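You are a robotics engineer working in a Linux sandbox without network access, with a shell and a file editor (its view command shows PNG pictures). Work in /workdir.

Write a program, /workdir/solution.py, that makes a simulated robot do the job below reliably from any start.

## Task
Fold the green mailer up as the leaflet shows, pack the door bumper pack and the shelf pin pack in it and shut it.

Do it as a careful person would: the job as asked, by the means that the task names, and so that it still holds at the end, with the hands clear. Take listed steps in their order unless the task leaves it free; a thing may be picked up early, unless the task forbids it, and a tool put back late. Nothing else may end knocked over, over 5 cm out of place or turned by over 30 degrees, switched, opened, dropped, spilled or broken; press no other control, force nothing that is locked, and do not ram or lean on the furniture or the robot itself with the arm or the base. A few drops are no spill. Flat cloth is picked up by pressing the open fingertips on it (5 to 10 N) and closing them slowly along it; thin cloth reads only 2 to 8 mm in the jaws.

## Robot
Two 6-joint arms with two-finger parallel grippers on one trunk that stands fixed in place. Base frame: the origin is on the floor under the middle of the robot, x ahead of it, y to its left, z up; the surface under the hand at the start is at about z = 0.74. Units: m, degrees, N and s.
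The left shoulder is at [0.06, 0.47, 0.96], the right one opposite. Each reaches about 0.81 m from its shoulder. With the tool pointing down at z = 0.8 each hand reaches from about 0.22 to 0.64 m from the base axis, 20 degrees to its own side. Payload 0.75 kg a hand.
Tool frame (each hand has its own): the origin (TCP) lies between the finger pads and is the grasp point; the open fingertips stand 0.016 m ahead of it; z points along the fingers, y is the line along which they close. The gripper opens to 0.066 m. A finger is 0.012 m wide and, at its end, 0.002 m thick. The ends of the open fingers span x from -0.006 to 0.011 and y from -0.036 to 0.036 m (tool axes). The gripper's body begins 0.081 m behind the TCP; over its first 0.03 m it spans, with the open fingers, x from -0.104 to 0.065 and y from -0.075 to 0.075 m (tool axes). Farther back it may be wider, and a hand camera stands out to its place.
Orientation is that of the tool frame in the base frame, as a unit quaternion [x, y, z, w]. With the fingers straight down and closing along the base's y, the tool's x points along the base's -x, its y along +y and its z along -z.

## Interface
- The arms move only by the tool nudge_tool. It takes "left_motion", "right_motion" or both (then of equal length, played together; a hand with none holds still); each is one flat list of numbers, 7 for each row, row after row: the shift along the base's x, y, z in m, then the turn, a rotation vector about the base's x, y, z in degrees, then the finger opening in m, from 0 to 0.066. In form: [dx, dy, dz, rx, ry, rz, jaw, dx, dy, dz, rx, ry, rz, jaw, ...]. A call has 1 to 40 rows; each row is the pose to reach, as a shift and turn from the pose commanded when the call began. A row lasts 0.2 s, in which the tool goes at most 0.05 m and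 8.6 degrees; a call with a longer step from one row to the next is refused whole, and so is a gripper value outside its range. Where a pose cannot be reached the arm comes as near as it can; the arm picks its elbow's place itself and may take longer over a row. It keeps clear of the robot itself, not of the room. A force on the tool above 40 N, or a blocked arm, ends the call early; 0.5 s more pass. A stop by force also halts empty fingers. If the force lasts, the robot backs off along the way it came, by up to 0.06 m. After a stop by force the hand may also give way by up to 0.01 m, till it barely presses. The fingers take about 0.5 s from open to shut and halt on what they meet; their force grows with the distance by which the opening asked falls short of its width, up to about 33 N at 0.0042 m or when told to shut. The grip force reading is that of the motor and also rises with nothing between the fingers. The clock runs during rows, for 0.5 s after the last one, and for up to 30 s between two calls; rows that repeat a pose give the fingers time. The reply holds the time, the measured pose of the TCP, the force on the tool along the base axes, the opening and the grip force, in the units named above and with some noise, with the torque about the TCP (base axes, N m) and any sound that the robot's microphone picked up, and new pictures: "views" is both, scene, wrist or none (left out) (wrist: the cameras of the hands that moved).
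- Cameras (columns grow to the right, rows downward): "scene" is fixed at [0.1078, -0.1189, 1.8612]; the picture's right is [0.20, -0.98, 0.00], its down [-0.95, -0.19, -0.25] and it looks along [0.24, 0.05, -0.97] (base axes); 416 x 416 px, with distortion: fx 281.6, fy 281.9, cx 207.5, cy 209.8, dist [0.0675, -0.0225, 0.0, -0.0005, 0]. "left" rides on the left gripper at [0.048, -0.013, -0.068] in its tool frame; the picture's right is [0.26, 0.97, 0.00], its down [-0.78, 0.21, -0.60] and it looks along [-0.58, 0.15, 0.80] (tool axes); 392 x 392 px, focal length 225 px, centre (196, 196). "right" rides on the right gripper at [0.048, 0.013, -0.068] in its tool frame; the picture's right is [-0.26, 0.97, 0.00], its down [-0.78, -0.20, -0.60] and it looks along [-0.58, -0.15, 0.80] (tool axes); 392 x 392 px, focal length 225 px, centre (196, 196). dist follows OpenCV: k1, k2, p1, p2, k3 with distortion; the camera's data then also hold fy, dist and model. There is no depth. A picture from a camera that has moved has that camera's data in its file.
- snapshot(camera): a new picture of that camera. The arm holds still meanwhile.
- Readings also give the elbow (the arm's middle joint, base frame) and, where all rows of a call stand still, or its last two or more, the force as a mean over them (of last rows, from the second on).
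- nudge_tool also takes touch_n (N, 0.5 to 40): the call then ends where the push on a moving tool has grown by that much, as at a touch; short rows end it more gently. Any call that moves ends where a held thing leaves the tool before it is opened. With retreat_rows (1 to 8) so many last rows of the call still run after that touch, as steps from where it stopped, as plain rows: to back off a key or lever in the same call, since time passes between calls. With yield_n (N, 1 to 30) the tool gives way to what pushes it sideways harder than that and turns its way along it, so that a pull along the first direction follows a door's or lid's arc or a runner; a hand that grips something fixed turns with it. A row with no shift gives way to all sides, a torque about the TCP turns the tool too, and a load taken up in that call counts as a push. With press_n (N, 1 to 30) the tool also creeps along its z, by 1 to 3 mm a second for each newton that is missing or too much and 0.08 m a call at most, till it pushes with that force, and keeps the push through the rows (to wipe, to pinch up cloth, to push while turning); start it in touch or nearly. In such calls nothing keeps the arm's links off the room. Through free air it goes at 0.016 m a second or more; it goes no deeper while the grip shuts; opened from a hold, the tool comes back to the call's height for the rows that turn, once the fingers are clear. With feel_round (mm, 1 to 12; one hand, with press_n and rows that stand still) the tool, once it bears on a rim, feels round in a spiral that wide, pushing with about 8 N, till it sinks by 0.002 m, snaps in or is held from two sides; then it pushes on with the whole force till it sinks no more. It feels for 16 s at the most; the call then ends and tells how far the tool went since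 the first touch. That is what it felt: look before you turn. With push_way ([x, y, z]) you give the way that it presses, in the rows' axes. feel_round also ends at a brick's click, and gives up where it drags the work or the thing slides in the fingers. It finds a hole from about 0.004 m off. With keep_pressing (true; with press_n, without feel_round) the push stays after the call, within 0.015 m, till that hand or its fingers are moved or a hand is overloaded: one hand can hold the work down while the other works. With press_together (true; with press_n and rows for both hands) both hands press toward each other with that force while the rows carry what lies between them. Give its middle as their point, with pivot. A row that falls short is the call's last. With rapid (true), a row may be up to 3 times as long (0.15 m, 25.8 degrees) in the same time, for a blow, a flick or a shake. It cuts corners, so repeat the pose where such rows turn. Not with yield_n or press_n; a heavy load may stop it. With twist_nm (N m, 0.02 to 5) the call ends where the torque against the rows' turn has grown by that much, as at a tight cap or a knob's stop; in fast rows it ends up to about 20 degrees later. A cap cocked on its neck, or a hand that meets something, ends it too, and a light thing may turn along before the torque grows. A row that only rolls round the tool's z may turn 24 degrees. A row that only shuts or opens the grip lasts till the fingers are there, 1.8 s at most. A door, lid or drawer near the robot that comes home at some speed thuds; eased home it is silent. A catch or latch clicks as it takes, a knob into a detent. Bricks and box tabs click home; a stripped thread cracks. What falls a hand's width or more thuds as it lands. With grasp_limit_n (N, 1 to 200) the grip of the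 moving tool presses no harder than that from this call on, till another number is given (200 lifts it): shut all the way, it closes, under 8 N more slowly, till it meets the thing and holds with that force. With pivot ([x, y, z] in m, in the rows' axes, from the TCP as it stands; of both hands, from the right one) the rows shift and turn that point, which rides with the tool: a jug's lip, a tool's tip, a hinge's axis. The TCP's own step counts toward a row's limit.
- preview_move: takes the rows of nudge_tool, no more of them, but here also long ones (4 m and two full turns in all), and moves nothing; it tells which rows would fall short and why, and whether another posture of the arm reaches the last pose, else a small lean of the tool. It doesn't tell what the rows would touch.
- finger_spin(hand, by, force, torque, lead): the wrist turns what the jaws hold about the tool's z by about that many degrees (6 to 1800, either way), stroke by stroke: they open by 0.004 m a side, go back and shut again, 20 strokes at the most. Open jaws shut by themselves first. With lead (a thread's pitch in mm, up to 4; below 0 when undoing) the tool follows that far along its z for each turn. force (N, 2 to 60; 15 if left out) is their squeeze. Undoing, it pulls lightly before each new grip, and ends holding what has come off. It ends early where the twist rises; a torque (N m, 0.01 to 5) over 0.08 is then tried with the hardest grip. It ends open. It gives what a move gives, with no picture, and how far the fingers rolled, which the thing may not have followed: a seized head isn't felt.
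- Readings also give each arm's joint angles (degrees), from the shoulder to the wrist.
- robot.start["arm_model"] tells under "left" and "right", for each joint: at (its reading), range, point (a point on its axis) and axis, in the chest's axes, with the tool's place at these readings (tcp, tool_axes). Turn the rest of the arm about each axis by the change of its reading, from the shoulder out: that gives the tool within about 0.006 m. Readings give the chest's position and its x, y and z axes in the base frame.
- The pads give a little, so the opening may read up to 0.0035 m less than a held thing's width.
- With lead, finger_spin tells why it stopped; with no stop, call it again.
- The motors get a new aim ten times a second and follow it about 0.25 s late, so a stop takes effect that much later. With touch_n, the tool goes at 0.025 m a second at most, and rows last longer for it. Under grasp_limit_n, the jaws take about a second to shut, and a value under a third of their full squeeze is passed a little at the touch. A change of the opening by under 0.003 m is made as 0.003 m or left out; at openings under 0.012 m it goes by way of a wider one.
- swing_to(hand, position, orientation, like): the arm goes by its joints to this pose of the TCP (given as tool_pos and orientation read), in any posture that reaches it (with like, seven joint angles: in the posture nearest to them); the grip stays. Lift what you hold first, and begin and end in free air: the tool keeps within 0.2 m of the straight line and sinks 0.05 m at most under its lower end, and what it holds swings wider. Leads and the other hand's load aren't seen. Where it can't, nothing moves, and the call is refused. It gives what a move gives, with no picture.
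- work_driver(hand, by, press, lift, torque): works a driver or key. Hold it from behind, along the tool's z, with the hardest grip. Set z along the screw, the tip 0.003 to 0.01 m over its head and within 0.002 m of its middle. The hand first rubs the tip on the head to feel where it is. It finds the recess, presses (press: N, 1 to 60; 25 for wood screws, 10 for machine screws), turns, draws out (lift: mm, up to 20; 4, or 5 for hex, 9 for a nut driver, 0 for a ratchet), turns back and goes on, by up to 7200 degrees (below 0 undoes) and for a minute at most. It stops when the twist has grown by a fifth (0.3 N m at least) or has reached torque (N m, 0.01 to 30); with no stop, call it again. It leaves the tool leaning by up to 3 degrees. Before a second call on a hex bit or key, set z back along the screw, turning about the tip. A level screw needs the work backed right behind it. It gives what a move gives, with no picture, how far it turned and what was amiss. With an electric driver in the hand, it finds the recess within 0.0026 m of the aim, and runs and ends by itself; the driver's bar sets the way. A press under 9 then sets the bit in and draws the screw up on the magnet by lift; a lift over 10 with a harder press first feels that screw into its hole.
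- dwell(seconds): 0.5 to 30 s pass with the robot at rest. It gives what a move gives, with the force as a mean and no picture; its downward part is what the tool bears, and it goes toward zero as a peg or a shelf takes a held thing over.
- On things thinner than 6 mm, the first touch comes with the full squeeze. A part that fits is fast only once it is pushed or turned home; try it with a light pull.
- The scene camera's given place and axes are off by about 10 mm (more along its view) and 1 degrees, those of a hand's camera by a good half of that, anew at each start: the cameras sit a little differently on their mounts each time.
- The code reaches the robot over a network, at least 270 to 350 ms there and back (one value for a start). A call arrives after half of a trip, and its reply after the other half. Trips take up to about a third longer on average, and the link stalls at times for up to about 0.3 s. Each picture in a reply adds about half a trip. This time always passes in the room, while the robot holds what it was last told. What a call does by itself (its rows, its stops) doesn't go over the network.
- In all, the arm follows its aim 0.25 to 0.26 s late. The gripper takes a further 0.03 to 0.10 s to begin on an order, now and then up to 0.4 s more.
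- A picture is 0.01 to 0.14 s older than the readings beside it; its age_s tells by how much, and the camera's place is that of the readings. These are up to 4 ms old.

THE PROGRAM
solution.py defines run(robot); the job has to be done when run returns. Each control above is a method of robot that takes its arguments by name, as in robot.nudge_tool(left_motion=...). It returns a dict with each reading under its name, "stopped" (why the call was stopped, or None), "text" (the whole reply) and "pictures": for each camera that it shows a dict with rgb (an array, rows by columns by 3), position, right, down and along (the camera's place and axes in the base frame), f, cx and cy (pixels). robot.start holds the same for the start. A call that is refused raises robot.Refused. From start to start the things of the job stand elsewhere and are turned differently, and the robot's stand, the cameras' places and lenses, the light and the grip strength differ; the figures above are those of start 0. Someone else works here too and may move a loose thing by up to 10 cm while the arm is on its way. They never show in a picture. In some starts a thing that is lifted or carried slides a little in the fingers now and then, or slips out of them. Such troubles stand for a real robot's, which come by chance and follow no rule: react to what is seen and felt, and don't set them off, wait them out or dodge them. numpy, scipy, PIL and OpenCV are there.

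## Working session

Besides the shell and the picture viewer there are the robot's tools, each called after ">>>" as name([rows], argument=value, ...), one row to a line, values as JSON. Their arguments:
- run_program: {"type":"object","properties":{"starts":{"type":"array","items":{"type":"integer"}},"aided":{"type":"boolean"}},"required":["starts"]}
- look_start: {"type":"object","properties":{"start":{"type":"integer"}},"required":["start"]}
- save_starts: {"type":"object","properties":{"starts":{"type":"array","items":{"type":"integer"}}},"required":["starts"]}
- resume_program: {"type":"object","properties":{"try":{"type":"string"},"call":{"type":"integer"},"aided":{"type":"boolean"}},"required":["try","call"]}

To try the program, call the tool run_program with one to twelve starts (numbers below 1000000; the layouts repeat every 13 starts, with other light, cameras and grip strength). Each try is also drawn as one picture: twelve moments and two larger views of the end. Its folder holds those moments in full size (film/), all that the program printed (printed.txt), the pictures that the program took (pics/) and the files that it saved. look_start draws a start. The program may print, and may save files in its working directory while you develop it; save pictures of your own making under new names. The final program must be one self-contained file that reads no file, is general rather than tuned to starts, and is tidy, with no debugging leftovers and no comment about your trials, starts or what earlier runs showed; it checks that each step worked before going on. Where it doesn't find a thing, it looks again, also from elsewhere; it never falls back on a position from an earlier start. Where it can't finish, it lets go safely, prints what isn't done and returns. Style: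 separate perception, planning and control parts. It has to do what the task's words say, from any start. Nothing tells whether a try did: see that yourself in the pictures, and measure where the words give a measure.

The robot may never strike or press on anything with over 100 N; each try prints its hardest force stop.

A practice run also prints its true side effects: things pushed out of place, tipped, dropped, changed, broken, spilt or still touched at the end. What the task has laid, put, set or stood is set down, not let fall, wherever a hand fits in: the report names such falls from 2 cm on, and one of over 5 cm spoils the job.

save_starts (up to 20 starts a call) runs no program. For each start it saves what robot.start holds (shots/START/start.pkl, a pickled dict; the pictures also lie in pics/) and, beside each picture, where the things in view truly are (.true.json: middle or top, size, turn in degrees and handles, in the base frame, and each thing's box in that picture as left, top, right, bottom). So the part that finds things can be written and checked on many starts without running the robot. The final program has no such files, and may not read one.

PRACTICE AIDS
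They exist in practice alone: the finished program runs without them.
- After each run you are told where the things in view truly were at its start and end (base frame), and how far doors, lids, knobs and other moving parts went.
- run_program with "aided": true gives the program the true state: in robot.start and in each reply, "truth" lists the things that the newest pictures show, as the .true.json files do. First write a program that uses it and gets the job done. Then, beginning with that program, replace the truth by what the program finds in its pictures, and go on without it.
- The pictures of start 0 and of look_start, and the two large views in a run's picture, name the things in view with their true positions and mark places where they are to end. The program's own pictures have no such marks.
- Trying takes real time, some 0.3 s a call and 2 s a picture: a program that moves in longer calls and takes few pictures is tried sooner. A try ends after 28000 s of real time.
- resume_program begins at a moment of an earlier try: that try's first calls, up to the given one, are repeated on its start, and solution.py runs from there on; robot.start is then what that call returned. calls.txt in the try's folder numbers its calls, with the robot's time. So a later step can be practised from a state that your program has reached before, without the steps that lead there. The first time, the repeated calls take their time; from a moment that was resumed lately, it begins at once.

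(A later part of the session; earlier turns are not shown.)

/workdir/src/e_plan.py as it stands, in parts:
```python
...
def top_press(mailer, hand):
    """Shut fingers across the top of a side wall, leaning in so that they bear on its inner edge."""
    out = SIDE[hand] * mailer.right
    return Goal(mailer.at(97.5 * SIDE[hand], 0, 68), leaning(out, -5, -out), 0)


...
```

>>> resume_program(try="084_start41", call=306, aided=true)

```text
start 41: the program ran to its end; ended at 1149 s after 85 calls; force stops 0; side effects: none; picture: runs/085_start41/film.png
truly, at the start (base frame, m): green mailer middle [0.391, 0.169, 0.741], turned -59.0 degrees; door bumper pack middle [0.458, -0.232, 0.749], turned -157.0 degrees; green mailer inside top [0.394, 0.171, 0.743], turned -59.0 degrees; shelf pin pack middle [0.522, 0.496, 0.749], turned 164.0 degrees; green mailer right front ear middle [0.378, 0.01, 0.741], turned to -0.0 degrees (shut 90.0, open 0.0); green mailer front wall middle [0.31, 0.119, 0.741], turned to 0.0 degrees (shut 90.0, open 0.0); green mailer left back ear middle [0.404, 0.328, 0.741], turned to 0.0 degrees (shut 90.0, open 0.0); green mailer left lid wing middle [0.493, 0.367, 0.741], turned to 0.0 degrees (shut 90.0, open 0.0); green mailer right outer wall middle [0.461, 0.054, 0.741], turned to 0.0 degrees (shut 90.0, open 0.0); green mailer left inner wall middle [0.284, 0.343, 0.741], turned to 0.0 degrees (shut 90.0, open 0.0); green mailer right wall top middle [0.48, 0.024, 0.741], turned to 0.0 degrees (shut 90.0, open 0.0); green mailer left wall top middle [0.302, 0.314, 0.741], turned to 0.0 degrees (shut 90.0, open 0.0); green mailer left outer wall middle [0.32, 0.284, 0.741], turned to 0.0 degrees (shut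 90.0, open 0.0); green mailer right inner wall middle [0.497, -0.005, 0.741], turned to 0.0 degrees (shut 90.0, open 0.0); green mailer left front ear middle [0.243, 0.23, 0.741], turned to -0.0 degrees (shut 90.0, open 0.0); green mailer lid middle [0.553, 0.268, 0.741], turned to -0.0 degrees (shut 90.0, open 0.0)
truly, at the end (base frame, m): green mailer middle [0.368, 0.079, 0.741], turned -90.0 degrees; door bumper pack middle [0.36, -0.375, 0.749], turned 179.0 degrees; green mailer inside top [0.372, 0.079, 0.743], turned -90.0 degrees; shelf pin pack middle [0.522, 0.496, 0.749], turned 164.0 degrees; green mailer right lid wing middle [0.468, -0.037, 0.857], turned to 0.1 degrees (shut 90.0, open 0.0); green mailer tuck flap middle [0.486, 0.078, 0.93], turned to 70.6 degrees (shut 90.0, open 0.0); green mailer right wall top middle [0.367, -0.021, 0.804], turned to 93.3 degrees (shut 90.0, open 0.0); green mailer left wall top middle [0.369, 0.179, 0.804], turned to 93.8 degrees (shut 90.0, open 0.0); green mailer left lid wing middle [0.47, 0.194, 0.857], turned to -1.4 degrees (shut 90.0, open 0.0); green mailer lid middle [0.468, 0.078, 0.856], turned to -34.0 degrees (shut 90.0, open 0.0); green mailer left front ear middle [0.334, 0.179, 0.771], turned to 89.6 degrees (shut 90.0, open 0.0); green mailer right outer wall middle [0.367, -0.025, 0.773], turned to 89.6 degrees (shut 90.0, open 0.0); green mailer right inner wall middle [0.367, -0.018, 0.773], turned to 86.0 degrees (shut 90.0, open 0.0); green mailer left outer wall middle [0.369, 0.182, 0.773], turned to 89.6 degrees (shut 90.0, open 0.0); green mailer left inner wall middle [0.368, 0.175, 0.773], turned to 85.6 degrees (shut 90.0, open 0.0); green mailer front wall middle [0.304, 0.079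, 0.773], turned to 90.6 degrees (shut 90.0, open 0.0)
truly, parts that move: green mailer right front ear turns from 90 (shut) to 0 (open) degrees: -0 at the start, -54.1 to 161.3 on the way, 89.6 at the end; green mailer front wall turns from 90 (shut) to 0 (open) degrees: 0 at the start, 0 to 153.6 on the way, 90.6 at the end; green mailer left back ear turns from 90 (shut) to 0 (open) degrees: 0 at the start, -32.9 to 150 on the way, 89.6 at the end; green mailer left lid wing turns from 90 (shut) to 0 (open) degrees: 0 at the start, -11.4 to 44.7 on the way, -1.4 at the end; green mailer right outer wall turns from 90 (shut) to 0 (open) degrees: 0 at the start, -0.2 to 90.5 on the way, 89.6 at the end; green mailer left inner wall turns from 90 (shut) to 0 (open) degrees: 0 at the start, 0 to 112 on the way, 85.6 at the end; green mailer right wall top turns from 90 (shut) to 0 (open) degrees: 0 at the start, -0.8 to 94.5 on the way, 93.3 at the end; green mailer left wall top turns from 90 (shut) to 0 (open) degrees: 0 at the start, -0.7 to 98.2 on the way, 93.8 at the end
```

```bash
cd /workdir && python3 dev/o.py 085_start41 7 9 | head -30; sed -i 's/leaning(out, -5, -out), 0)/leaning(out, -3, -out), 0)/' src/e_plan.py && python3 dev/build.py 0 12 && python3 dev/dry.py 7 q=1 | tail -2 && python3 dev/final.py && cp solution.py dev/final_v4.py && python3 -m pyflakes solution.py 2>/dev/null; wc -l solution.py; grep -n "note\|_T\b" solution.py | head
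```

```text
# 085_start41
== 7 c306
312 top @367 84 -90.5 front=91 back=87.3 lid=-33 lfe=89 lbe=83 rfe=90 rbe=90 ro=90.1 rt=94.5 ri=85.9 | miss [-0.8 1.2 -1.4] F [-0.2 -1.5 23 ] op 0.0
316 S2 @368 84 -90.6 front=91 back=87.1 lid=-34 lfe=88 lbe=82 lo=40 lt=9 li=8 lw=7 rfe=94 rbe=90 | mf0.05 e0.4 -0.1 -0.1 rfe+5
== 8 c316
327 up @367 84 -90.5 lbe=90 lo=90.4 lt=52 li=37 | miss [-2.4 1.7 -0.6] F [-2.6 -2.2 3.7] op 61.6
335 ear @368 82 -90.8 lw=8 | miss [-0.1 3.6 2.9] F [-3.8 4.2 4.4] op 0.0
338 ease @368 82 -90.8 | miss [ 0.4 0.2 -0.8] F [-0.9 0.1 -1.9] op 0.0
341 eased @368 82 -90.8 | miss [-0.4 0.8 1.7] F [ 0.5 0.2 -2 ] op 0.0
344 mid @367 81 -90.5 lt=98.2 li=57 | miss [-1.9 0.9 4 ] F [-0.2 0.4 -1.3] op 0.0
347 over @367 81 -90.5 | miss [1.2 2.2 2.3] F [-2.9 -1.7 3.6] op 30.1
350 shut @367 80 -89.9 lt=68.0 li=112.0 | miss [1.8 0.7 1.7] F [ 3.3 3.3 -1.4] op 8.0
353 rock -5 @367 80 -89.7 lt=79.2 li=101.1 | miss [ 2.2 0.6 -1.1] F [ 5 4.2 24.3] op 9.1
sound 354  click, click
355 rock 5 @367 80 -89.7 lt=81.8 li=98.6 | miss [ 1.6 0.5 -1.2] F [ 2.4 1.7 22.7] op 8.8
361 S2 @366 80 -89.9 | mf0.05 e0.0 -0.8 -0.1 lbe-7 rfe+5
367 top @365 80 -89.7 back=89.2 lt=94.9 li=85.5 | miss [-0.7 -1.3 -2.6] F [ 2.8 2.6 19.9] op 0.0
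371 S2 @366 80 -89.8 | mf0.05 e0.6 -0.4 -0.0 lbe-7 rfe+5
== 9 c371
385 held @365 80 -89.7 tuck=120 lw=-11 | miss [ 0.5 -2.2 1.6] F [ 0.7 -0.7 4.9] op 1.8
391 S2 @366 80 -89.9 tuck=71 lw=4 | mf0.06 e0.4 -0.0 0.1 lbe-7 lw+5 rfe+5
== end call 391 t 1148
   293 pack>put_in>pick_up  :: r/LEAFLET 22
dry 319 calls 1282 s
2002 lines; unused: [] | longest 120 | over 125: 0
2002 solution.py
```

>>> run_program(starts=[141,142,143,144,145,146,147,148,149,150,151,152], aided=false)

```text
start 141: the program ran to its end; ended at 1552 s after 476 calls; force stops 0; side effects: none; picture: runs/086_start141/film.png
truly, at the start (base frame, m): green mailer middle [0.31, 0.031, 0.741], turned -73.0 degrees; door bumper pack middle [0.371, -0.308, 0.749], turned -1.0 degrees; green mailer inside top [0.313, 0.032, 0.743], turned -73.0 degrees; shelf pin pack middle [0.35, 0.303, 0.749], turned 130.0 degrees; green mailer left back ear middle [0.361, 0.182, 0.741], turned to 0.0 degrees (shut 90.0, open 0.0); green mailer left lid wing middle [0.457, 0.198, 0.741], turned to 0.0 degrees (shut 90.0, open 0.0); green mailer left outer wall middle [0.269, 0.159, 0.741], turned to 0.0 degrees (shut 90.0, open 0.0); green mailer left wall top middle [0.259, 0.193, 0.741], turned to 0.0 degrees (shut 90.0, open 0.0); green mailer back wall middle [0.401, 0.059, 0.741], turned to -0.0 degrees (shut 90.0, open 0.0); green mailer left inner wall middle [0.249, 0.225, 0.741], turned to 0.0 degrees (shut 90.0, open 0.0); green mailer lid middle [0.49, 0.087, 0.741], turned to -0.0 degrees (shut 90.0, open 0.0); green mailer right outer wall middle [0.35, -0.098, 0.741], turned to 0.0 degrees (shut 90.0, open 0.0); green mailer right wall top middle [0.36, -0.131, 0.741],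 turned to 0.0 degrees (shut 90.0, open 0.0); green mailer left front ear middle [0.181, 0.125, 0.741], turned to -0.0 degrees (shut 90.0, open 0.0); green mailer right inner wall middle [0.371, -0.164, 0.741], turned to 0.0 degrees (shut 90.0, open 0.0); green mailer tuck flap middle [0.576, 0.114, 0.741], turned to -0.0 degrees (shut 90.0, open 0.0)
truly, at the end (base frame, m): green mailer right wall top middle [0.348, -0.112, 0.804], turned to 93.7 degrees (shut 90.0, open 0.0); green mailer left wall top middle [0.332, 0.088, 0.804], turned to 93.5 degrees (shut 90.0, open 0.0); green mailer left lid wing middle [0.333, 0.079, 0.779], turned to 91.7 degrees (shut 90.0, open 0.0); green mailer right lid wing middle [0.347, -0.104, 0.779], turned to 90.2 degrees (shut 90.0, open 0.0); green mailer left outer wall middle [0.331, 0.091, 0.773], turned to 89.6 degrees (shut 90.0, open 0.0); green mailer right outer wall middle [0.348, -0.115, 0.773], turned to 89.6 degrees (shut 90.0, open 0.0); green mailer left inner wall middle [0.332, 0.084, 0.773], turned to 85.9 degrees (shut 90.0, open 0.0); green mailer right inner wall middle [0.348, -0.108, 0.773], turned to 85.7 degrees (shut 90.0, open 0.0); green mailer lid middle [0.34, -0.012, 0.802], turned to 91.1 degrees (shut 90.0, open 0.0); green mailer front wall middle [0.276, -0.017, 0.773], turned to 89.4 degrees (shut 90.0, open 0.0); green mailer tuck flap middle [0.279, -0.017, 0.772], turned to 88.5 degrees (shut 90.0, open 0.0); green mailer back wall middle [0.403, -0.007, 0.773], turned to 91.0 degrees (shut 90.0, open 0.0)
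truly, parts that move: green mailer left back ear turns from 90 (shut) to 0 (open) degrees: 0 at the start, -34.7 to 151.4 on the way, 89.6 at the end; green mailer left lid wing turns from 90 (shut) to 0 (open) degrees: 0 at the start, -11.8 to 157.3 on the way, 91.7 at the end; green mailer left outer wall turns from 90 (shut) to 0 (open) degrees: 0 at the start, 0 to 91.4 on the way, 89.6 at the end; green mailer left wall top turns from 90 (shut) to 0 (open) degrees: 0 at the start, 0 to 98.1 on the way, 93.5 at the end; green mailer back wall turns from 90 (shut) to 0 (open) degrees: -0 at the start, -0 to 103.3 on the way, 91 at the end; green mailer left inner wall turns from 90 (shut) to 0 (open) degrees: 0 at the start, 0 to 112.1 on the way, 85.9 at the end; green mailer lid turns from 90 (shut) to 0 (open) degrees: -0 at the start, -57.7 to 91.3 on the way, 91.1 at the end; green mailer right outer wall turns from 90 (shut) to 0 (open) degrees: 0 at the start, -0.9 to 90.5 on the way, 89.6 at the end
The mailer is folded, packed and shut.

start 142: the program ran to its end; ended at 1520 s after 474 calls; force stops 0; side effects: none; picture: runs/086_start142/film.png
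truly, at the start (base frame, m): green mailer middle [0.407, -0.004, 0.741], turned -32.0 degrees; door bumper pack middle [0.409, -0.289, 0.749], turned 160.0 degrees; green mailer inside top [0.409, 0.0, 0.743], turned -32.0 degrees; green mailer front wall middle [0.357, -0.085, 0.741], turned to 0.0 degrees (shut 90.0, open 0.0); green mailer right front ear middle [0.467, -0.152, 0.741], turned to -0.0 degrees (shut 90.0, open 0.0); green mailer left front ear middle [0.248, -0.016, 0.741], turned to -0.0 degrees (shut 90.0, open 0.0); green mailer left back ear middle [0.348, 0.144, 0.741], turned to 0.0 degrees (shut 90.0, open 0.0); green mailer left outer wall middle [0.293, 0.067, 0.741], turned to 0.0 degrees (shut 90.0, open 0.0); green mailer left wall top middle [0.263, 0.086, 0.741], turned to 0.0 degrees (shut 90.0, open 0.0); green mailer left inner wall middle [0.234, 0.104, 0.741], turned to 0.0 degrees (shut 90.0, open 0.0); green mailer right outer wall middle [0.522, -0.075, 0.741], turned to 0.0 degrees (shut 90.0, open 0.0); green mailer left lid wing middle [0.41, 0.219, 0.741], turned to 0.0 degrees (shut 90.0, open 0.0); green mailer back wall middle [0.458, 0.078, 0.741], turned to -0.0 degrees (shut 90.0, open 0.0); green mailer right wall top middle [0.552, -0.093, 0.741], turned to 0.0 degrees (shut 90.0, open 0.0); green mailer lid middle [0.507, 0.157, 0.741], turned to 0.0 degrees (shut 90.0, open 0.0); green mailer right inner wall middle [0.581, -0.111, 0.741], turned to 0.0 degrees (shut 90.0, open 0.0)
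truly, at the end (base frame, m): green mailer right wall top middle [0.354, -0.104, 0.804], turned to 93.5 degrees (shut 90.0, open 0.0); green mailer left wall top middle [0.333, 0.095, 0.804], turned to 93.6 degrees (shut 90.0, open 0.0); green mailer right lid wing middle [0.353, -0.095, 0.779], turned to 91.5 degrees (shut 90.0, open 0.0); green mailer left lid wing middle [0.334, 0.086, 0.779], turned to 92.2 degrees (shut 90.0, open 0.0); green mailer left outer wall middle [0.333, 0.099, 0.773], turned to 89.6 degrees (shut 90.0, open 0.0); green mailer right outer wall middle [0.354, -0.107, 0.773], turned to 89.6 degrees (shut 90.0, open 0.0); green mailer right inner wall middle [0.353, -0.1, 0.773], turned to 85.8 degrees (shut 90.0, open 0.0); green mailer left inner wall middle [0.334, 0.091, 0.773], turned to 85.7 degrees (shut 90.0, open 0.0); green mailer lid middle [0.344, -0.004, 0.802], turned to 91.0 degrees (shut 90.0, open 0.0); green mailer front wall middle [0.279, -0.011, 0.773], turned to 89.3 degrees (shut 90.0, open 0.0); green mailer tuck flap middle [0.282, -0.011, 0.772], turned to 88.6 degrees (shut 90.0, open 0.0); green mailer back wall middle [0.406, 0.002, 0.773], turned to 91.1 degrees (shut 90.0, open 0.0); mailer leaflet middle [0.642, -0.414, 0.873], turned -82.0 degrees
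truly, parts that move: green mailer front wall turns from 90 (shut) to 0 (open) degrees: 0 at the start, 0 to 151 on the way, 89.3 at the end; green mailer right front ear turns from 90 (shut) to 0 (open) degrees: -0 at the start, -44.8 to 154.1 on the way, 89.6 at the end; green mailer left front ear turns from 90 (shut) to 0 (open) degrees: -0 at the start, -44.8 to 150.4 on the way, 89.6 at the end; green mailer left back ear turns from 90 (shut) to 0 (open) degrees: 0 at the start, -47.2 to 152.3 on the way, 89.6 at the end; green mailer left outer wall turns from 90 (shut) to 0 (open) degrees: 0 at the start, 0 to 91.7 on the way, 89.6 at the end; green mailer left wall top turns from 90 (shut) to 0 (open) degrees: 0 at the start, 0 to 99 on the way, 93.6 at the end; green mailer left inner wall turns from 90 (shut) to 0 (open) degrees: 0 at the start, 0 to 107.7 on the way, 85.7 at the end; green mailer right outer wall turns from 90 (shut) to 0 (open) degrees: 0 at the start, 0 to 90.4 on the way, 89.6 at the end
The mailer is folded, packed and shut.

start 143: the program ran to its end; ended at 1488 s after 464 calls; force stops 0; side effects: none; picture: runs/086_start143/film.png
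truly, at the start (base frame, m): green mailer middle [0.355, 0.027, 0.741], turned -66.0 degrees; door bumper pack middle [0.399, -0.295, 0.749], turned 178.0 degrees; green mailer inside top [0.359, 0.029, 0.743], turned -66.0 degrees; shelf pin pack middle [0.365, 0.353, 0.749], turned 111.0 degrees; green mailer right front ear middle [0.323, -0.129, 0.741], turned to -0.0 degrees (shut 90.0, open 0.0); green mailer right outer wall middle [0.411, -0.095, 0.741], turned to 0.0 degrees (shut 90.0, open 0.0); green mailer right wall top middle [0.425, -0.127, 0.741], turned to 0.0 degrees (shut 90.0, open 0.0); green mailer left back ear middle [0.388, 0.184, 0.741], turned to 0.0 degrees (shut 90.0, open 0.0); green mailer front wall middle [0.269, -0.012, 0.741], turned to 0.0 degrees (shut 90.0, open 0.0); green mailer left wall top middle [0.285, 0.182, 0.741], turned to 0.0 degrees (shut 90.0, open 0.0); green mailer left inner wall middle [0.271, 0.213, 0.741], turned to 0.0 degrees (shut 90.0, open 0.0); green mailer right inner wall middle [0.44, -0.158, 0.741], turned to 0.0 degrees (shut 90.0, open 0.0); green mailer left outer wall middle [0.3, 0.15, 0.741], turned to 0.0 degrees (shut 90.0, open 0.0); green mailer right back ear middle [0.494, -0.051, 0.741], turned to 0.0 degrees (shut 90.0, open 0.0); green mailer left lid wing middle [0.481, 0.211, 0.741], turned to 0.0 degrees (shut 90.0, open 0.0); green mailer back wall middle [0.442, 0.067, 0.741], turned to -0.0 degrees (shut 90.0, open 0.0)
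truly, at the end (base frame, m): green mailer right wall top middle [0.356, -0.106, 0.804], turned to 93.2 degrees (shut 90.0, open 0.0); green mailer left wall top middle [0.336, 0.094, 0.804], turned to 93.1 degrees (shut 90.0, open 0.0); green mailer right lid wing middle [0.355, -0.097, 0.779], turned to 91.5 degrees (shut 90.0, open 0.0); green mailer right outer wall middle [0.356, -0.109, 0.773], turned to 89.6 degrees (shut 90.0, open 0.0); green mailer left lid wing middle [0.337, 0.085, 0.779], turned to 91.6 degrees (shut 90.0, open 0.0); green mailer right inner wall middle [0.355, -0.102, 0.773], turned to 86.1 degrees (shut 90.0, open 0.0); green mailer left outer wall middle [0.335, 0.097, 0.773], turned to 89.6 degrees (shut 90.0, open 0.0); green mailer left inner wall middle [0.336, 0.09, 0.773], turned to 86.2 degrees (shut 90.0, open 0.0); green mailer lid middle [0.346, -0.006, 0.802], turned to 91.0 degrees (shut 90.0, open 0.0); green mailer front wall middle [0.282, -0.012, 0.773], turned to 89.2 degrees (shut 90.0, open 0.0); green mailer tuck flap middle [0.285, -0.012, 0.772], turned to 88.7 degrees (shut 90.0, open 0.0); green mailer back wall middle [0.409, 0.0, 0.773], turned to 91.2 degrees (shut 90.0, open 0.0); mailer leaflet middle [0.645, -0.445, 0.873], turned -96.0 degrees
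truly, parts that move: green mailer right front ear turns from 90 (shut) to 0 (open) degrees: -0 at the start, -46.2 to 155.8 on the way, 89.6 at the end; green mailer right outer wall turns from 90 (shut) to 0 (open) degrees: 0 at the start, -0.2 to 91.2 on the way, 89.6 at the end; green mailer right wall top turns from 90 (shut) to 0 (open) degrees: 0 at the start, -0.2 to 98.7 on the way, 93.2 at the end; green mailer left back ear turns from 90 (shut) to 0 (open) degrees: 0 at the start, -49.6 to 152.5 on the way, 89.6 at the end; green mailer front wall turns from 90 (shut) to 0 (open) degrees: 0 at the start, 0 to 151.4 on the way, 89.2 at the end; green mailer left wall top turns from 90 (shut) to 0 (open) degrees: 0 at the start, -0.4 to 98.2 on the way, 93.1 at the end; green mailer left inner wall turns from 90 (shut) to 0 (open) degrees: 0 at the start, 0 to 114.6 on the way, 86.2 at the end; green mailer right inner wall turns from 90 (shut) to 0 (open) degrees: 0 at the start, 0 to 112.4 on the way, 86.1 at the end
The mailer is folded, packed and shut.

start 144: the program ran to its end; ended at 1498 s after 460 calls; force stops 0; side effects: none; picture: runs/086_start144/film.png
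truly, at the start (base frame, m): green mailer middle [0.271, 0.039, 0.741], turned -101.0 degrees; door bumper pack middle [0.37, -0.211, 0.749], turned 131.0 degrees; green mailer inside top [0.275, 0.039, 0.743], turned -101.0 degrees; shelf pin pack middle [0.575, 0.235, 0.749], turned -7.0 degrees; green mailer left back ear middle [0.388, 0.148, 0.741], turned to 0.0 degrees (shut 90.0, open 0.0); green mailer left outer wall middle [0.296, 0.172, 0.741], turned to 0.0 degrees (shut 90.0, open 0.0); green mailer left wall top middle [0.303, 0.206, 0.741], turned to 0.0 degrees (shut 90.0, open 0.0); green mailer right back ear middle [0.339, -0.105, 0.741], turned to 0.0 degrees (shut 90.0, open 0.0); green mailer left inner wall middle [0.309, 0.24, 0.741], turned to 0.0 degrees (shut 90.0, open 0.0); green mailer left lid wing middle [0.48, 0.117, 0.741], turned to 0.0 degrees (shut 90.0, open 0.0); green mailer right outer wall middle [0.245, -0.093, 0.741], turned to 0.0 degrees (shut 90.0, open 0.0); green mailer right lid wing middle [0.436, -0.11, 0.741], turned to 0.0 degrees (shut 90.0, open 0.0); green mailer back wall middle [0.365, 0.021, 0.741], turned to -0.0 degrees (shut 90.0, open 0.0); green mailer right wall top middle [0.239, -0.127, 0.741], turned to 0.0 degrees (shut 90.0, open 0.0); green mailer right inner wall middle [0.232, -0.161, 0.741], turned to 0.0 degrees (shut 90.0, open 0.0); green mailer lid middle [0.457, 0.004, 0.741], turned to -0.0 degrees (shut 90.0, open 0.0)
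truly, at the end (base frame, m): green mailer middle [0.347, -0.012, 0.741], turned -85.0 degrees; green mailer right wall top middle [0.356, -0.112, 0.804], turned to 93.5 degrees (shut 90.0, open 0.0); green mailer left wall top middle [0.339, 0.088, 0.804], turned to 93.7 degrees (shut 90.0, open 0.0); green mailer right lid wing middle [0.355, -0.103, 0.779], turned to 90.7 degrees (shut 90.0, open 0.0); green mailer left lid wing middle [0.34, 0.079, 0.779], turned to 92.8 degrees (shut 90.0, open 0.0); green mailer left outer wall middle [0.339, 0.091, 0.773], turned to 89.6 degrees (shut 90.0, open 0.0); green mailer right outer wall middle [0.356, -0.115, 0.773], turned to 89.6 degrees (shut 90.0, open 0.0); green mailer left inner wall middle [0.339, 0.084, 0.773], turned to 85.6 degrees (shut 90.0, open 0.0); green mailer right inner wall middle [0.355, -0.108, 0.773], turned to 85.9 degrees (shut 90.0, open 0.0); green mailer lid middle [0.348, -0.012, 0.802], turned to 91.1 degrees (shut 90.0, open 0.0); green mailer front wall middle [0.283, -0.017, 0.773], turned to 89.4 degrees (shut 90.0, open 0.0); green mailer tuck flap middle [0.286, -0.017, 0.772], turned to 88.5 degrees (shut 90.0, open 0.0); green mailer back wall middle [0.41, -0.006, 0.773], turned to 91.0 degrees (shut 90.0, open 0.0); mailer leaflet middle [0.643, -0.346, 0.873], turned -79.0 degrees
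truly, parts that move: green mailer left back ear turns from 90 (shut) to 0 (open) degrees: 0 at the start, -46.2 to 152.7 on the way, 89.6 at the end; green mailer left outer wall turns from 90 (shut) to 0 (open) degrees: 0 at the start, 0 to 91.6 on the way, 89.6 at the end; green mailer left wall top turns from 90 (shut) to 0 (open) degrees: 0 at the start, 0 to 98.1 on the way, 93.7 at the end; green mailer right back ear turns from 90 (shut) to 0 (open) degrees: 0 at the start, -46.2 to 151.5 on the way, 89.6 at the end; green mailer left inner wall turns from 90 (shut) to 0 (open) degrees: 0 at the start, 0 to 115 on the way, 85.6 at the end; green mailer left lid wing turns from 90 (shut) to 0 (open) degrees: 0 at the start, -10.5 to 157.1 on the way, 92.8 at the end; green mailer right outer wall turns from 90 (shut) to 0 (open) degrees: 0 at the start, 0 to 90.5 on the way, 89.6 at the end; green mailer right lid wing turns from 90 (shut) to 0 (open) degrees: 0 at the start, 0 to 155.4 on the way, 90.7 at the end
The mailer is folded, packed and shut.

start 145: the program ran to its end; ended at 1526 s after 471 calls; force stops 0; side effects: none; picture: runs/086_start145/film.png
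truly, at the start (base frame, m): green mailer middle [0.391, 0.169, 0.741], turned -59.0 degrees; door bumper pack middle [0.458, -0.232, 0.749], turned -157.0 degrees; green mailer inside top [0.394, 0.171, 0.743], turned -59.0 degrees; shelf pin pack middle [0.522, 0.496, 0.749], turned 164.0 degrees; green mailer right front ear middle [0.378, 0.01, 0.741], turned to -0.0 degrees (shut 90.0, open 0.0); green mailer left back ear middle [0.404, 0.328, 0.741], turned to 0.0 degrees (shut 90.0, open 0.0); green mailer left lid wing middle [0.493, 0.367, 0.741], turned to 0.0 degrees (shut 90.0, open 0.0); green mailer right wall top middle [0.48, 0.024, 0.741], turned to 0.0 degrees (shut 90.0, open 0.0); green mailer right outer wall middle [0.461, 0.054, 0.741], turned to 0.0 degrees (shut 90.0, open 0.0); green mailer right inner wall middle [0.497, -0.005, 0.741], turned to 0.0 degrees (shut 90.0, open 0.0); green mailer front wall middle [0.31, 0.119, 0.741], turned to 0.0 degrees (shut 90.0, open 0.0); green mailer back wall middle [0.473, 0.219, 0.741], turned to -0.0 degrees (shut 90.0, open 0.0); green mailer lid middle [0.553, 0.268, 0.741], turned to -0.0 degrees (shut 90.0, open 0.0); green mailer left outer wall middle [0.321, 0.284, 0.741], turned to 0.0 degrees (shut 90.0, open 0.0); green mailer left wall top middle [0.302, 0.314, 0.741], turned to 0.0 degrees (shut 90.0, open 0.0); green mailer left inner wall middle [0.285, 0.343, 0.741], turned to 0.0 degrees (shut 90.0, open 0.0)
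truly, at the end (base frame, m): green mailer right wall top middle [0.352, -0.11, 0.804], turned to 93.0 degrees (shut 90.0, open 0.0); green mailer left wall top middle [0.336, 0.09, 0.804], turned to 93.0 degrees (shut 90.0, open 0.0); green mailer right lid wing middle [0.352, -0.1, 0.779], turned to 93.2 degrees (shut 90.0, open 0.0); green mailer left lid wing middle [0.337, 0.081, 0.779], turned to 92.4 degrees (shut 90.0, open 0.0); green mailer right outer wall middle [0.353, -0.113, 0.773], turned to 89.6 degrees (shut 90.0, open 0.0); green mailer left outer wall middle [0.335, 0.093, 0.773], turned to 89.6 degrees (shut 90.0, open 0.0); green mailer right inner wall middle [0.352, -0.106, 0.773], turned to 86.3 degrees (shut 90.0, open 0.0); green mailer left inner wall middle [0.336, 0.086, 0.773], turned to 86.3 degrees (shut 90.0, open 0.0); green mailer lid middle [0.345, -0.01, 0.802], turned to 91.3 degrees (shut 90.0, open 0.0); green mailer front wall middle [0.28, -0.015, 0.773], turned to 89.4 degrees (shut 90.0, open 0.0); green mailer tuck flap middle [0.283, -0.015, 0.772], turned to 88.3 degrees (shut 90.0, open 0.0); green mailer back wall middle [0.407, -0.005, 0.773], turned to 90.9 degrees (shut 90.0, open 0.0); mailer leaflet middle [0.683, -0.275, 0.873], turned -94.0 degrees
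truly, parts that move: green mailer right front ear turns from 90 (shut) to 0 (open) degrees: -0 at the start, -52.6 to 157.8 on the way, 89.6 at the end; green mailer left back ear turns from 90 (shut) to 0 (open) degrees: 0 at the start, -49.4 to 153.5 on the way, 89.6 at the end; green mailer left lid wing turns from 90 (shut) to 0 (open) degrees: 0 at the start, -8.9 to 156.5 on the way, 92.4 at the end; green mailer right wall top turns from 90 (shut) to 0 (open) degrees: 0 at the start, -0.4 to 97.7 on the way, 93 at the end; green mailer right outer wall turns from 90 (shut) to 0 (open) degrees: 0 at the start, 0 to 90.5 on the way, 89.6 at the end; green mailer right inner wall turns from 90 (shut) to 0 (open) degrees: 0 at the start, 0 to 116 on the way, 86.3 at the end; green mailer front wall turns from 90 (shut) to 0 (open) degrees: 0 at the start, 0 to 153.1 on the way, 89.4 at the end; green mailer back wall turns from 90 (shut) to 0 (open) degrees: -0 at the start, -0 to 102.2 on the way, 90.9 at the end
The mailer is folded, packed and shut.

start 146: the program ran to its end; ended at 1444 s after 442 calls; force stops 0; side effects: none; picture: runs/086_start146/film.png
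truly, at the start (base frame, m): green mailer middle [0.32, -0.081, 0.741], turned -81.0 degrees; door bumper pack middle [0.381, -0.388, 0.749], turned 30.0 degrees; green mailer inside top [0.324, -0.081, 0.743], turned -81.0 degrees; shelf pin pack middle [0.485, 0.217, 0.749], turned -20.0 degrees; green mailer left wall top middle [0.293, 0.086, 0.741], turned to 0.0 degrees (shut 90.0, open 0.0); green mailer left outer wall middle [0.298, 0.052, 0.741], turned to 0.0 degrees (shut 90.0, open 0.0); green mailer right outer wall middle [0.341, -0.214, 0.741], turned to 0.0 degrees (shut 90.0, open 0.0); green mailer left back ear middle [0.392, 0.061, 0.741], turned to 0.0 degrees (shut 90.0, open 0.0); green mailer left inner wall middle [0.287, 0.12, 0.741], turned to 0.0 degrees (shut 90.0, open 0.0); green mailer right wall top middle [0.347, -0.249, 0.741], turned to 0.0 degrees (shut 90.0, open 0.0); green mailer right inner wall middle [0.353, -0.283, 0.741], turned to 0.0 degrees (shut 90.0, open 0.0); green mailer right back ear middle [0.433, -0.193, 0.741], turned to 0.0 degrees (shut 90.0, open 0.0); green mailer right front ear middle [0.247, -0.223, 0.741], turned to -0.0 degrees (shut 90.0, open 0.0); green mailer left front ear middle [0.206, 0.031, 0.741], turned to -0.0 degrees (shut 90.0, open 0.0); green mailer left lid wing middle [0.49, 0.063, 0.741], turned to 0.0 degrees (shut 90.0, open 0.0); green mailer back wall middle [0.414, -0.066, 0.741], turned to -0.0 degrees (shut 90.0, open 0.0)
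truly, at the end (base frame, m): green mailer right wall top middle [0.347, -0.109, 0.804], turned to 93.4 degrees (shut 90.0, open 0.0); green mailer left wall top middle [0.33, 0.091, 0.804], turned to 92.3 degrees (shut 90.0, open 0.0); green mailer right lid wing middle [0.346, -0.101, 0.779], turned to 90.8 degrees (shut 90.0, open 0.0); green mailer left lid wing middle [0.33, 0.082, 0.779], turned to 92.1 degrees (shut 90.0, open 0.0); green mailer left outer wall middle [0.329, 0.094, 0.773], turned to 89.6 degrees (shut 90.0, open 0.0); green mailer right outer wall middle [0.347, -0.112, 0.773], turned to 89.6 degrees (shut 90.0, open 0.0); green mailer left inner wall middle [0.33, 0.087, 0.773], turned to 87.0 degrees (shut 90.0, open 0.0); green mailer right inner wall middle [0.347, -0.105, 0.773], turned to 85.9 degrees (shut 90.0, open 0.0); green mailer lid middle [0.339, -0.009, 0.802], turned to 91.0 degrees (shut 90.0, open 0.0); green mailer front wall middle [0.274, -0.015, 0.773], turned to 89.3 degrees (shut 90.0, open 0.0); green mailer tuck flap middle [0.277, -0.015, 0.772], turned to 88.6 degrees (shut 90.0, open 0.0); green mailer back wall middle [0.401, -0.004, 0.773], turned to 91.1 degrees (shut 90.0, open 0.0)
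truly, parts that move: green mailer left wall top turns from 90 (shut) to 0 (open) degrees: 0 at the start, 0 to 98.1 on the way, 92.3 at the end; green mailer left outer wall turns from 90 (shut) to 0 (open) degrees: 0 at the start, 0 to 92.2 on the way, 89.6 at the end; green mailer right outer wall turns from 90 (shut) to 0 (open) degrees: 0 at the start, 0 to 90.5 on the way, 89.6 at the end; green mailer left back ear turns from 90 (shut) to 0 (open) degrees: 0 at the start, -44 to 150.9 on the way, 89.6 at the end; green mailer left inner wall turns from 90 (shut) to 0 (open) degrees: 0 at the start, 0 to 111.6 on the way, 87 at the end; green mailer right wall top turns from 90 (shut) to 0 (open) degrees: 0 at the start, -0.6 to 94.8 on the way, 93.4 at the end; green mailer right inner wall turns from 90 (shut) to 0 (open) degrees: 0 at the start, 0 to 117.1 on the way, 85.9 at the end; green mailer right back ear turns from 90 (shut) to 0 (open) degrees: 0 at the start, -44 to 151.9 on the way, 89.6 at the end
The mailer is folded, packed and shut.

start 147: the program ran to its end; ended at 1513 s after 469 calls; force stops 0; side effects: none; picture: runs/086_start147/film.png
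truly, at the start (base frame, m): green mailer middle [0.334, 0.038, 0.741], turned -94.0 degrees; door bumper pack middle [0.454, -0.21, 0.749], turned 110.0 degrees; green mailer inside top [0.338, 0.038, 0.743], turned -94.0 degrees; shelf pin pack middle [0.48, 0.357, 0.749], turned -172.0 degrees; green mailer left inner wall middle [0.349, 0.242, 0.741], turned to 0.0 degrees (shut 90.0, open 0.0); green mailer right outer wall middle [0.323, -0.097, 0.741], turned to 0.0 degrees (shut 90.0, open 0.0); green mailer right front ear middle [0.23, -0.083, 0.741], turned to -0.0 degrees (shut 90.0, open 0.0); green mailer right wall top middle [0.321, -0.131, 0.741], turned to 0.0 degrees (shut 90.0, open 0.0); green mailer left wall top middle [0.347, 0.207, 0.741], turned to 0.0 degrees (shut 90.0, open 0.0); green mailer right inner wall middle [0.318, -0.166, 0.741], turned to 0.0 degrees (shut 90.0, open 0.0); green mailer left outer wall middle [0.344, 0.173, 0.741], turned to 0.0 degrees (shut 90.0, open 0.0); green mailer left back ear middle [0.437, 0.159, 0.741], turned to 0.0 degrees (shut 90.0, open 0.0); green mailer right back ear middle [0.418, -0.097, 0.741], turned to 0.0 degrees (shut 90.0, open 0.0); green mailer front wall middle [0.239, 0.045, 0.741], turned to 0.0 degrees (shut 90.0, open 0.0); green mailer left front ear middle [0.249, 0.173, 0.741], turned to -0.0 degrees (shut 90.0, open 0.0); green mailer back wall middle [0.429, 0.031, 0.741], turned to -0.0 degrees (shut 90.0, open 0.0)
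truly, at the end (base frame, m): green mailer right wall top middle [0.35, -0.109, 0.804], turned to 93.5 degrees (shut 90.0, open 0.0); green mailer left wall top middle [0.329, 0.091, 0.804], turned to 92.5 degrees (shut 90.0, open 0.0); green mailer left lid wing middle [0.33, 0.083, 0.779], turned to 89.0 degrees (shut 90.0, open 0.0); green mailer right lid wing middle [0.349, -0.1, 0.779], turned to 91.8 degrees (shut 90.0, open 0.0); green mailer left outer wall middle [0.328, 0.094, 0.773], turned to 89.6 degrees (shut 90.0, open 0.0); green mailer right outer wall middle [0.351, -0.112, 0.773], turned to 89.6 degrees (shut 90.0, open 0.0); green mailer left inner wall middle [0.329, 0.087, 0.773], turned to 86.8 degrees (shut 90.0, open 0.0); green mailer right inner wall middle [0.35, -0.105, 0.773], turned to 85.8 degrees (shut 90.0, open 0.0); green mailer lid middle [0.34, -0.009, 0.802], turned to 91.0 degrees (shut 90.0, open 0.0); green mailer front wall middle [0.276, -0.016, 0.773], turned to 89.3 degrees (shut 90.0, open 0.0); green mailer tuck flap middle [0.279, -0.016, 0.772], turned to 88.6 degrees (shut 90.0, open 0.0); green mailer back wall middle [0.403, -0.002, 0.773], turned to 91.1 degrees (shut 90.0, open 0.0); mailer leaflet middle [0.674, -0.296, 0.873], turned -100.0 degrees
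truly, parts that move: green mailer left inner wall turns from 90 (shut) to 0 (open) degrees: 0 at the start, 0 to 117.3 on the way, 86.8 at the end; green mailer right outer wall turns from 90 (shut) to 0 (open) degrees: 0 at the start, 0 to 90.5 on the way, 89.6 at the end; green mailer right front ear turns from 90 (shut) to 0 (open) degrees: -0 at the start, -51.3 to 159.1 on the way, 89.6 at the end; green mailer right wall top turns from 90 (shut) to 0 (open) degrees: 0 at the start, -0.4 to 97.9 on the way, 93.5 at the end; green mailer left wall top turns from 90 (shut) to 0 (open) degrees: 0 at the start, -0.7 to 97.8 on the way, 92.5 at the end; green mailer right inner wall turns from 90 (shut) to 0 (open) degrees: 0 at the start, 0 to 117.8 on the way, 85.8 at the end; green mailer left outer wall turns from 90 (shut) to 0 (open) degrees: 0 at the start, 0 to 90.6 on the way, 89.6 at the end; green mailer left back ear turns from 90 (shut) to 0 (open) degrees: 0 at the start, -54.8 to 151.6 on the way, 89.6 at the end
The mailer is folded, packed and shut.

start 148: the program ran to its end; ended at 1471 s after 453 calls; force stops 0; side effects: none; picture: runs/086_start148/film.png
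truly, at the start (base frame, m): green mailer middle [0.369, 0.166, 0.741], turned -81.0 degrees; door bumper pack middle [0.478, -0.191, 0.749], turned 8.0 degrees; green mailer inside top [0.373, 0.167, 0.743], turned -81.0 degrees; shelf pin pack middle [0.604, 0.399, 0.749], turned -91.0 degrees; green mailer left outer wall middle [0.347, 0.3, 0.741], turned to 0.0 degrees (shut 90.0, open 0.0); green mailer right front ear middle [0.296, 0.025, 0.741], turned to -0.0 degrees (shut 90.0, open 0.0); green mailer left wall top middle [0.342, 0.334, 0.741], turned to 0.0 degrees (shut 90.0, open 0.0); green mailer left front ear middle [0.255, 0.279, 0.741], turned to -0.0 degrees (shut 90.0, open 0.0); green mailer right inner wall middle [0.401, -0.035, 0.741], turned to 0.0 degrees (shut 90.0, open 0.0); green mailer right wall top middle [0.396, -0.001, 0.741], turned to 0.0 degrees (shut 90.0, open 0.0); green mailer left inner wall middle [0.337, 0.368, 0.741], turned to 0.0 degrees (shut 90.0, open 0.0); green mailer front wall middle [0.275, 0.151, 0.741], turned to 0.0 degrees (shut 90.0, open 0.0); green mailer left back ear middle [0.442, 0.308, 0.741], turned to 0.0 degrees (shut 90.0, open 0.0); green mailer right outer wall middle [0.39, 0.033, 0.741], turned to 0.0 degrees (shut 90.0, open 0.0); green mailer back wall middle [0.463, 0.182, 0.741], turned to -0.0 degrees (shut 90.0, open 0.0); green mailer left lid wing middle [0.539, 0.311, 0.741], turned to 0.0 degrees (shut 90.0, open 0.0)
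truly, at the end (base frame, m): green mailer right wall top middle [0.351, -0.109, 0.804], turned to 93.6 degrees (shut 90.0, open 0.0); green mailer left wall top middle [0.335, 0.091, 0.804], turned to 93.8 degrees (shut 90.0, open 0.0); green mailer right lid wing middle [0.351, -0.1, 0.779], turned to 91.8 degrees (shut 90.0, open 0.0); green mailer left lid wing middle [0.336, 0.082, 0.779], turned to 91.4 degrees (shut 90.0, open 0.0); green mailer right outer wall middle [0.351, -0.112, 0.773], turned to 89.6 degrees (shut 90.0, open 0.0); green mailer left outer wall middle [0.335, 0.095, 0.773], turned to 89.6 degrees (shut 90.0, open 0.0); green mailer right inner wall middle [0.351, -0.105, 0.773], turned to 85.7 degrees (shut 90.0, open 0.0); green mailer left inner wall middle [0.335, 0.087, 0.773], turned to 85.5 degrees (shut 90.0, open 0.0); green mailer lid middle [0.344, -0.009, 0.802], turned to 91.2 degrees (shut 90.0, open 0.0); green mailer front wall middle [0.279, -0.014, 0.773], turned to 89.4 degrees (shut 90.0, open 0.0); green mailer tuck flap middle [0.282, -0.014, 0.772], turned to 88.4 degrees (shut 90.0, open 0.0); green mailer back wall middle [0.406, -0.004, 0.773], turned to 91.0 degrees (shut 90.0, open 0.0); mailer leaflet middle [0.704, -0.326, 0.873], turned -95.0 degrees
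truly, parts that move: green mailer left outer wall turns from 90 (shut) to 0 (open) degrees: 0 at the start, 0 to 90.4 on the way, 89.6 at the end; green mailer right front ear turns from 90 (shut) to 0 (open) degrees: -0 at the start, -49.7 to 158 on the way, 89.6 at the end; green mailer left wall top turns from 90 (shut) to 0 (open) degrees: 0 at the start, 0 to 98 on the way, 93.8 at the end; green mailer left front ear turns from 90 (shut) to 0 (open) degrees: -0 at the start, -49.7 to 153 on the way, 89.6 at the end; green mailer right inner wall turns from 90 (shut) to 0 (open) degrees: 0 at the start, 0 to 117.6 on the way, 85.7 at the end; green mailer right wall top turns from 90 (shut) to 0 (open) degrees: 0 at the start, -0.1 to 94.9 on the way, 93.6 at the end; green mailer left inner wall turns from 90 (shut) to 0 (open) degrees: 0 at the start, 0 to 109.6 on the way, 85.5 at the end; green mailer front wall turns from 90 (shut) to 0 (open) degrees: 0 at the start, 0 to 152.3 on the way, 89.4 at the end
The mailer is folded, packed and shut.

start 149: the program ran to its end; ended at 1516 s after 471 calls; force stops 0; side effects: none; picture: runs/086_start149/film.png
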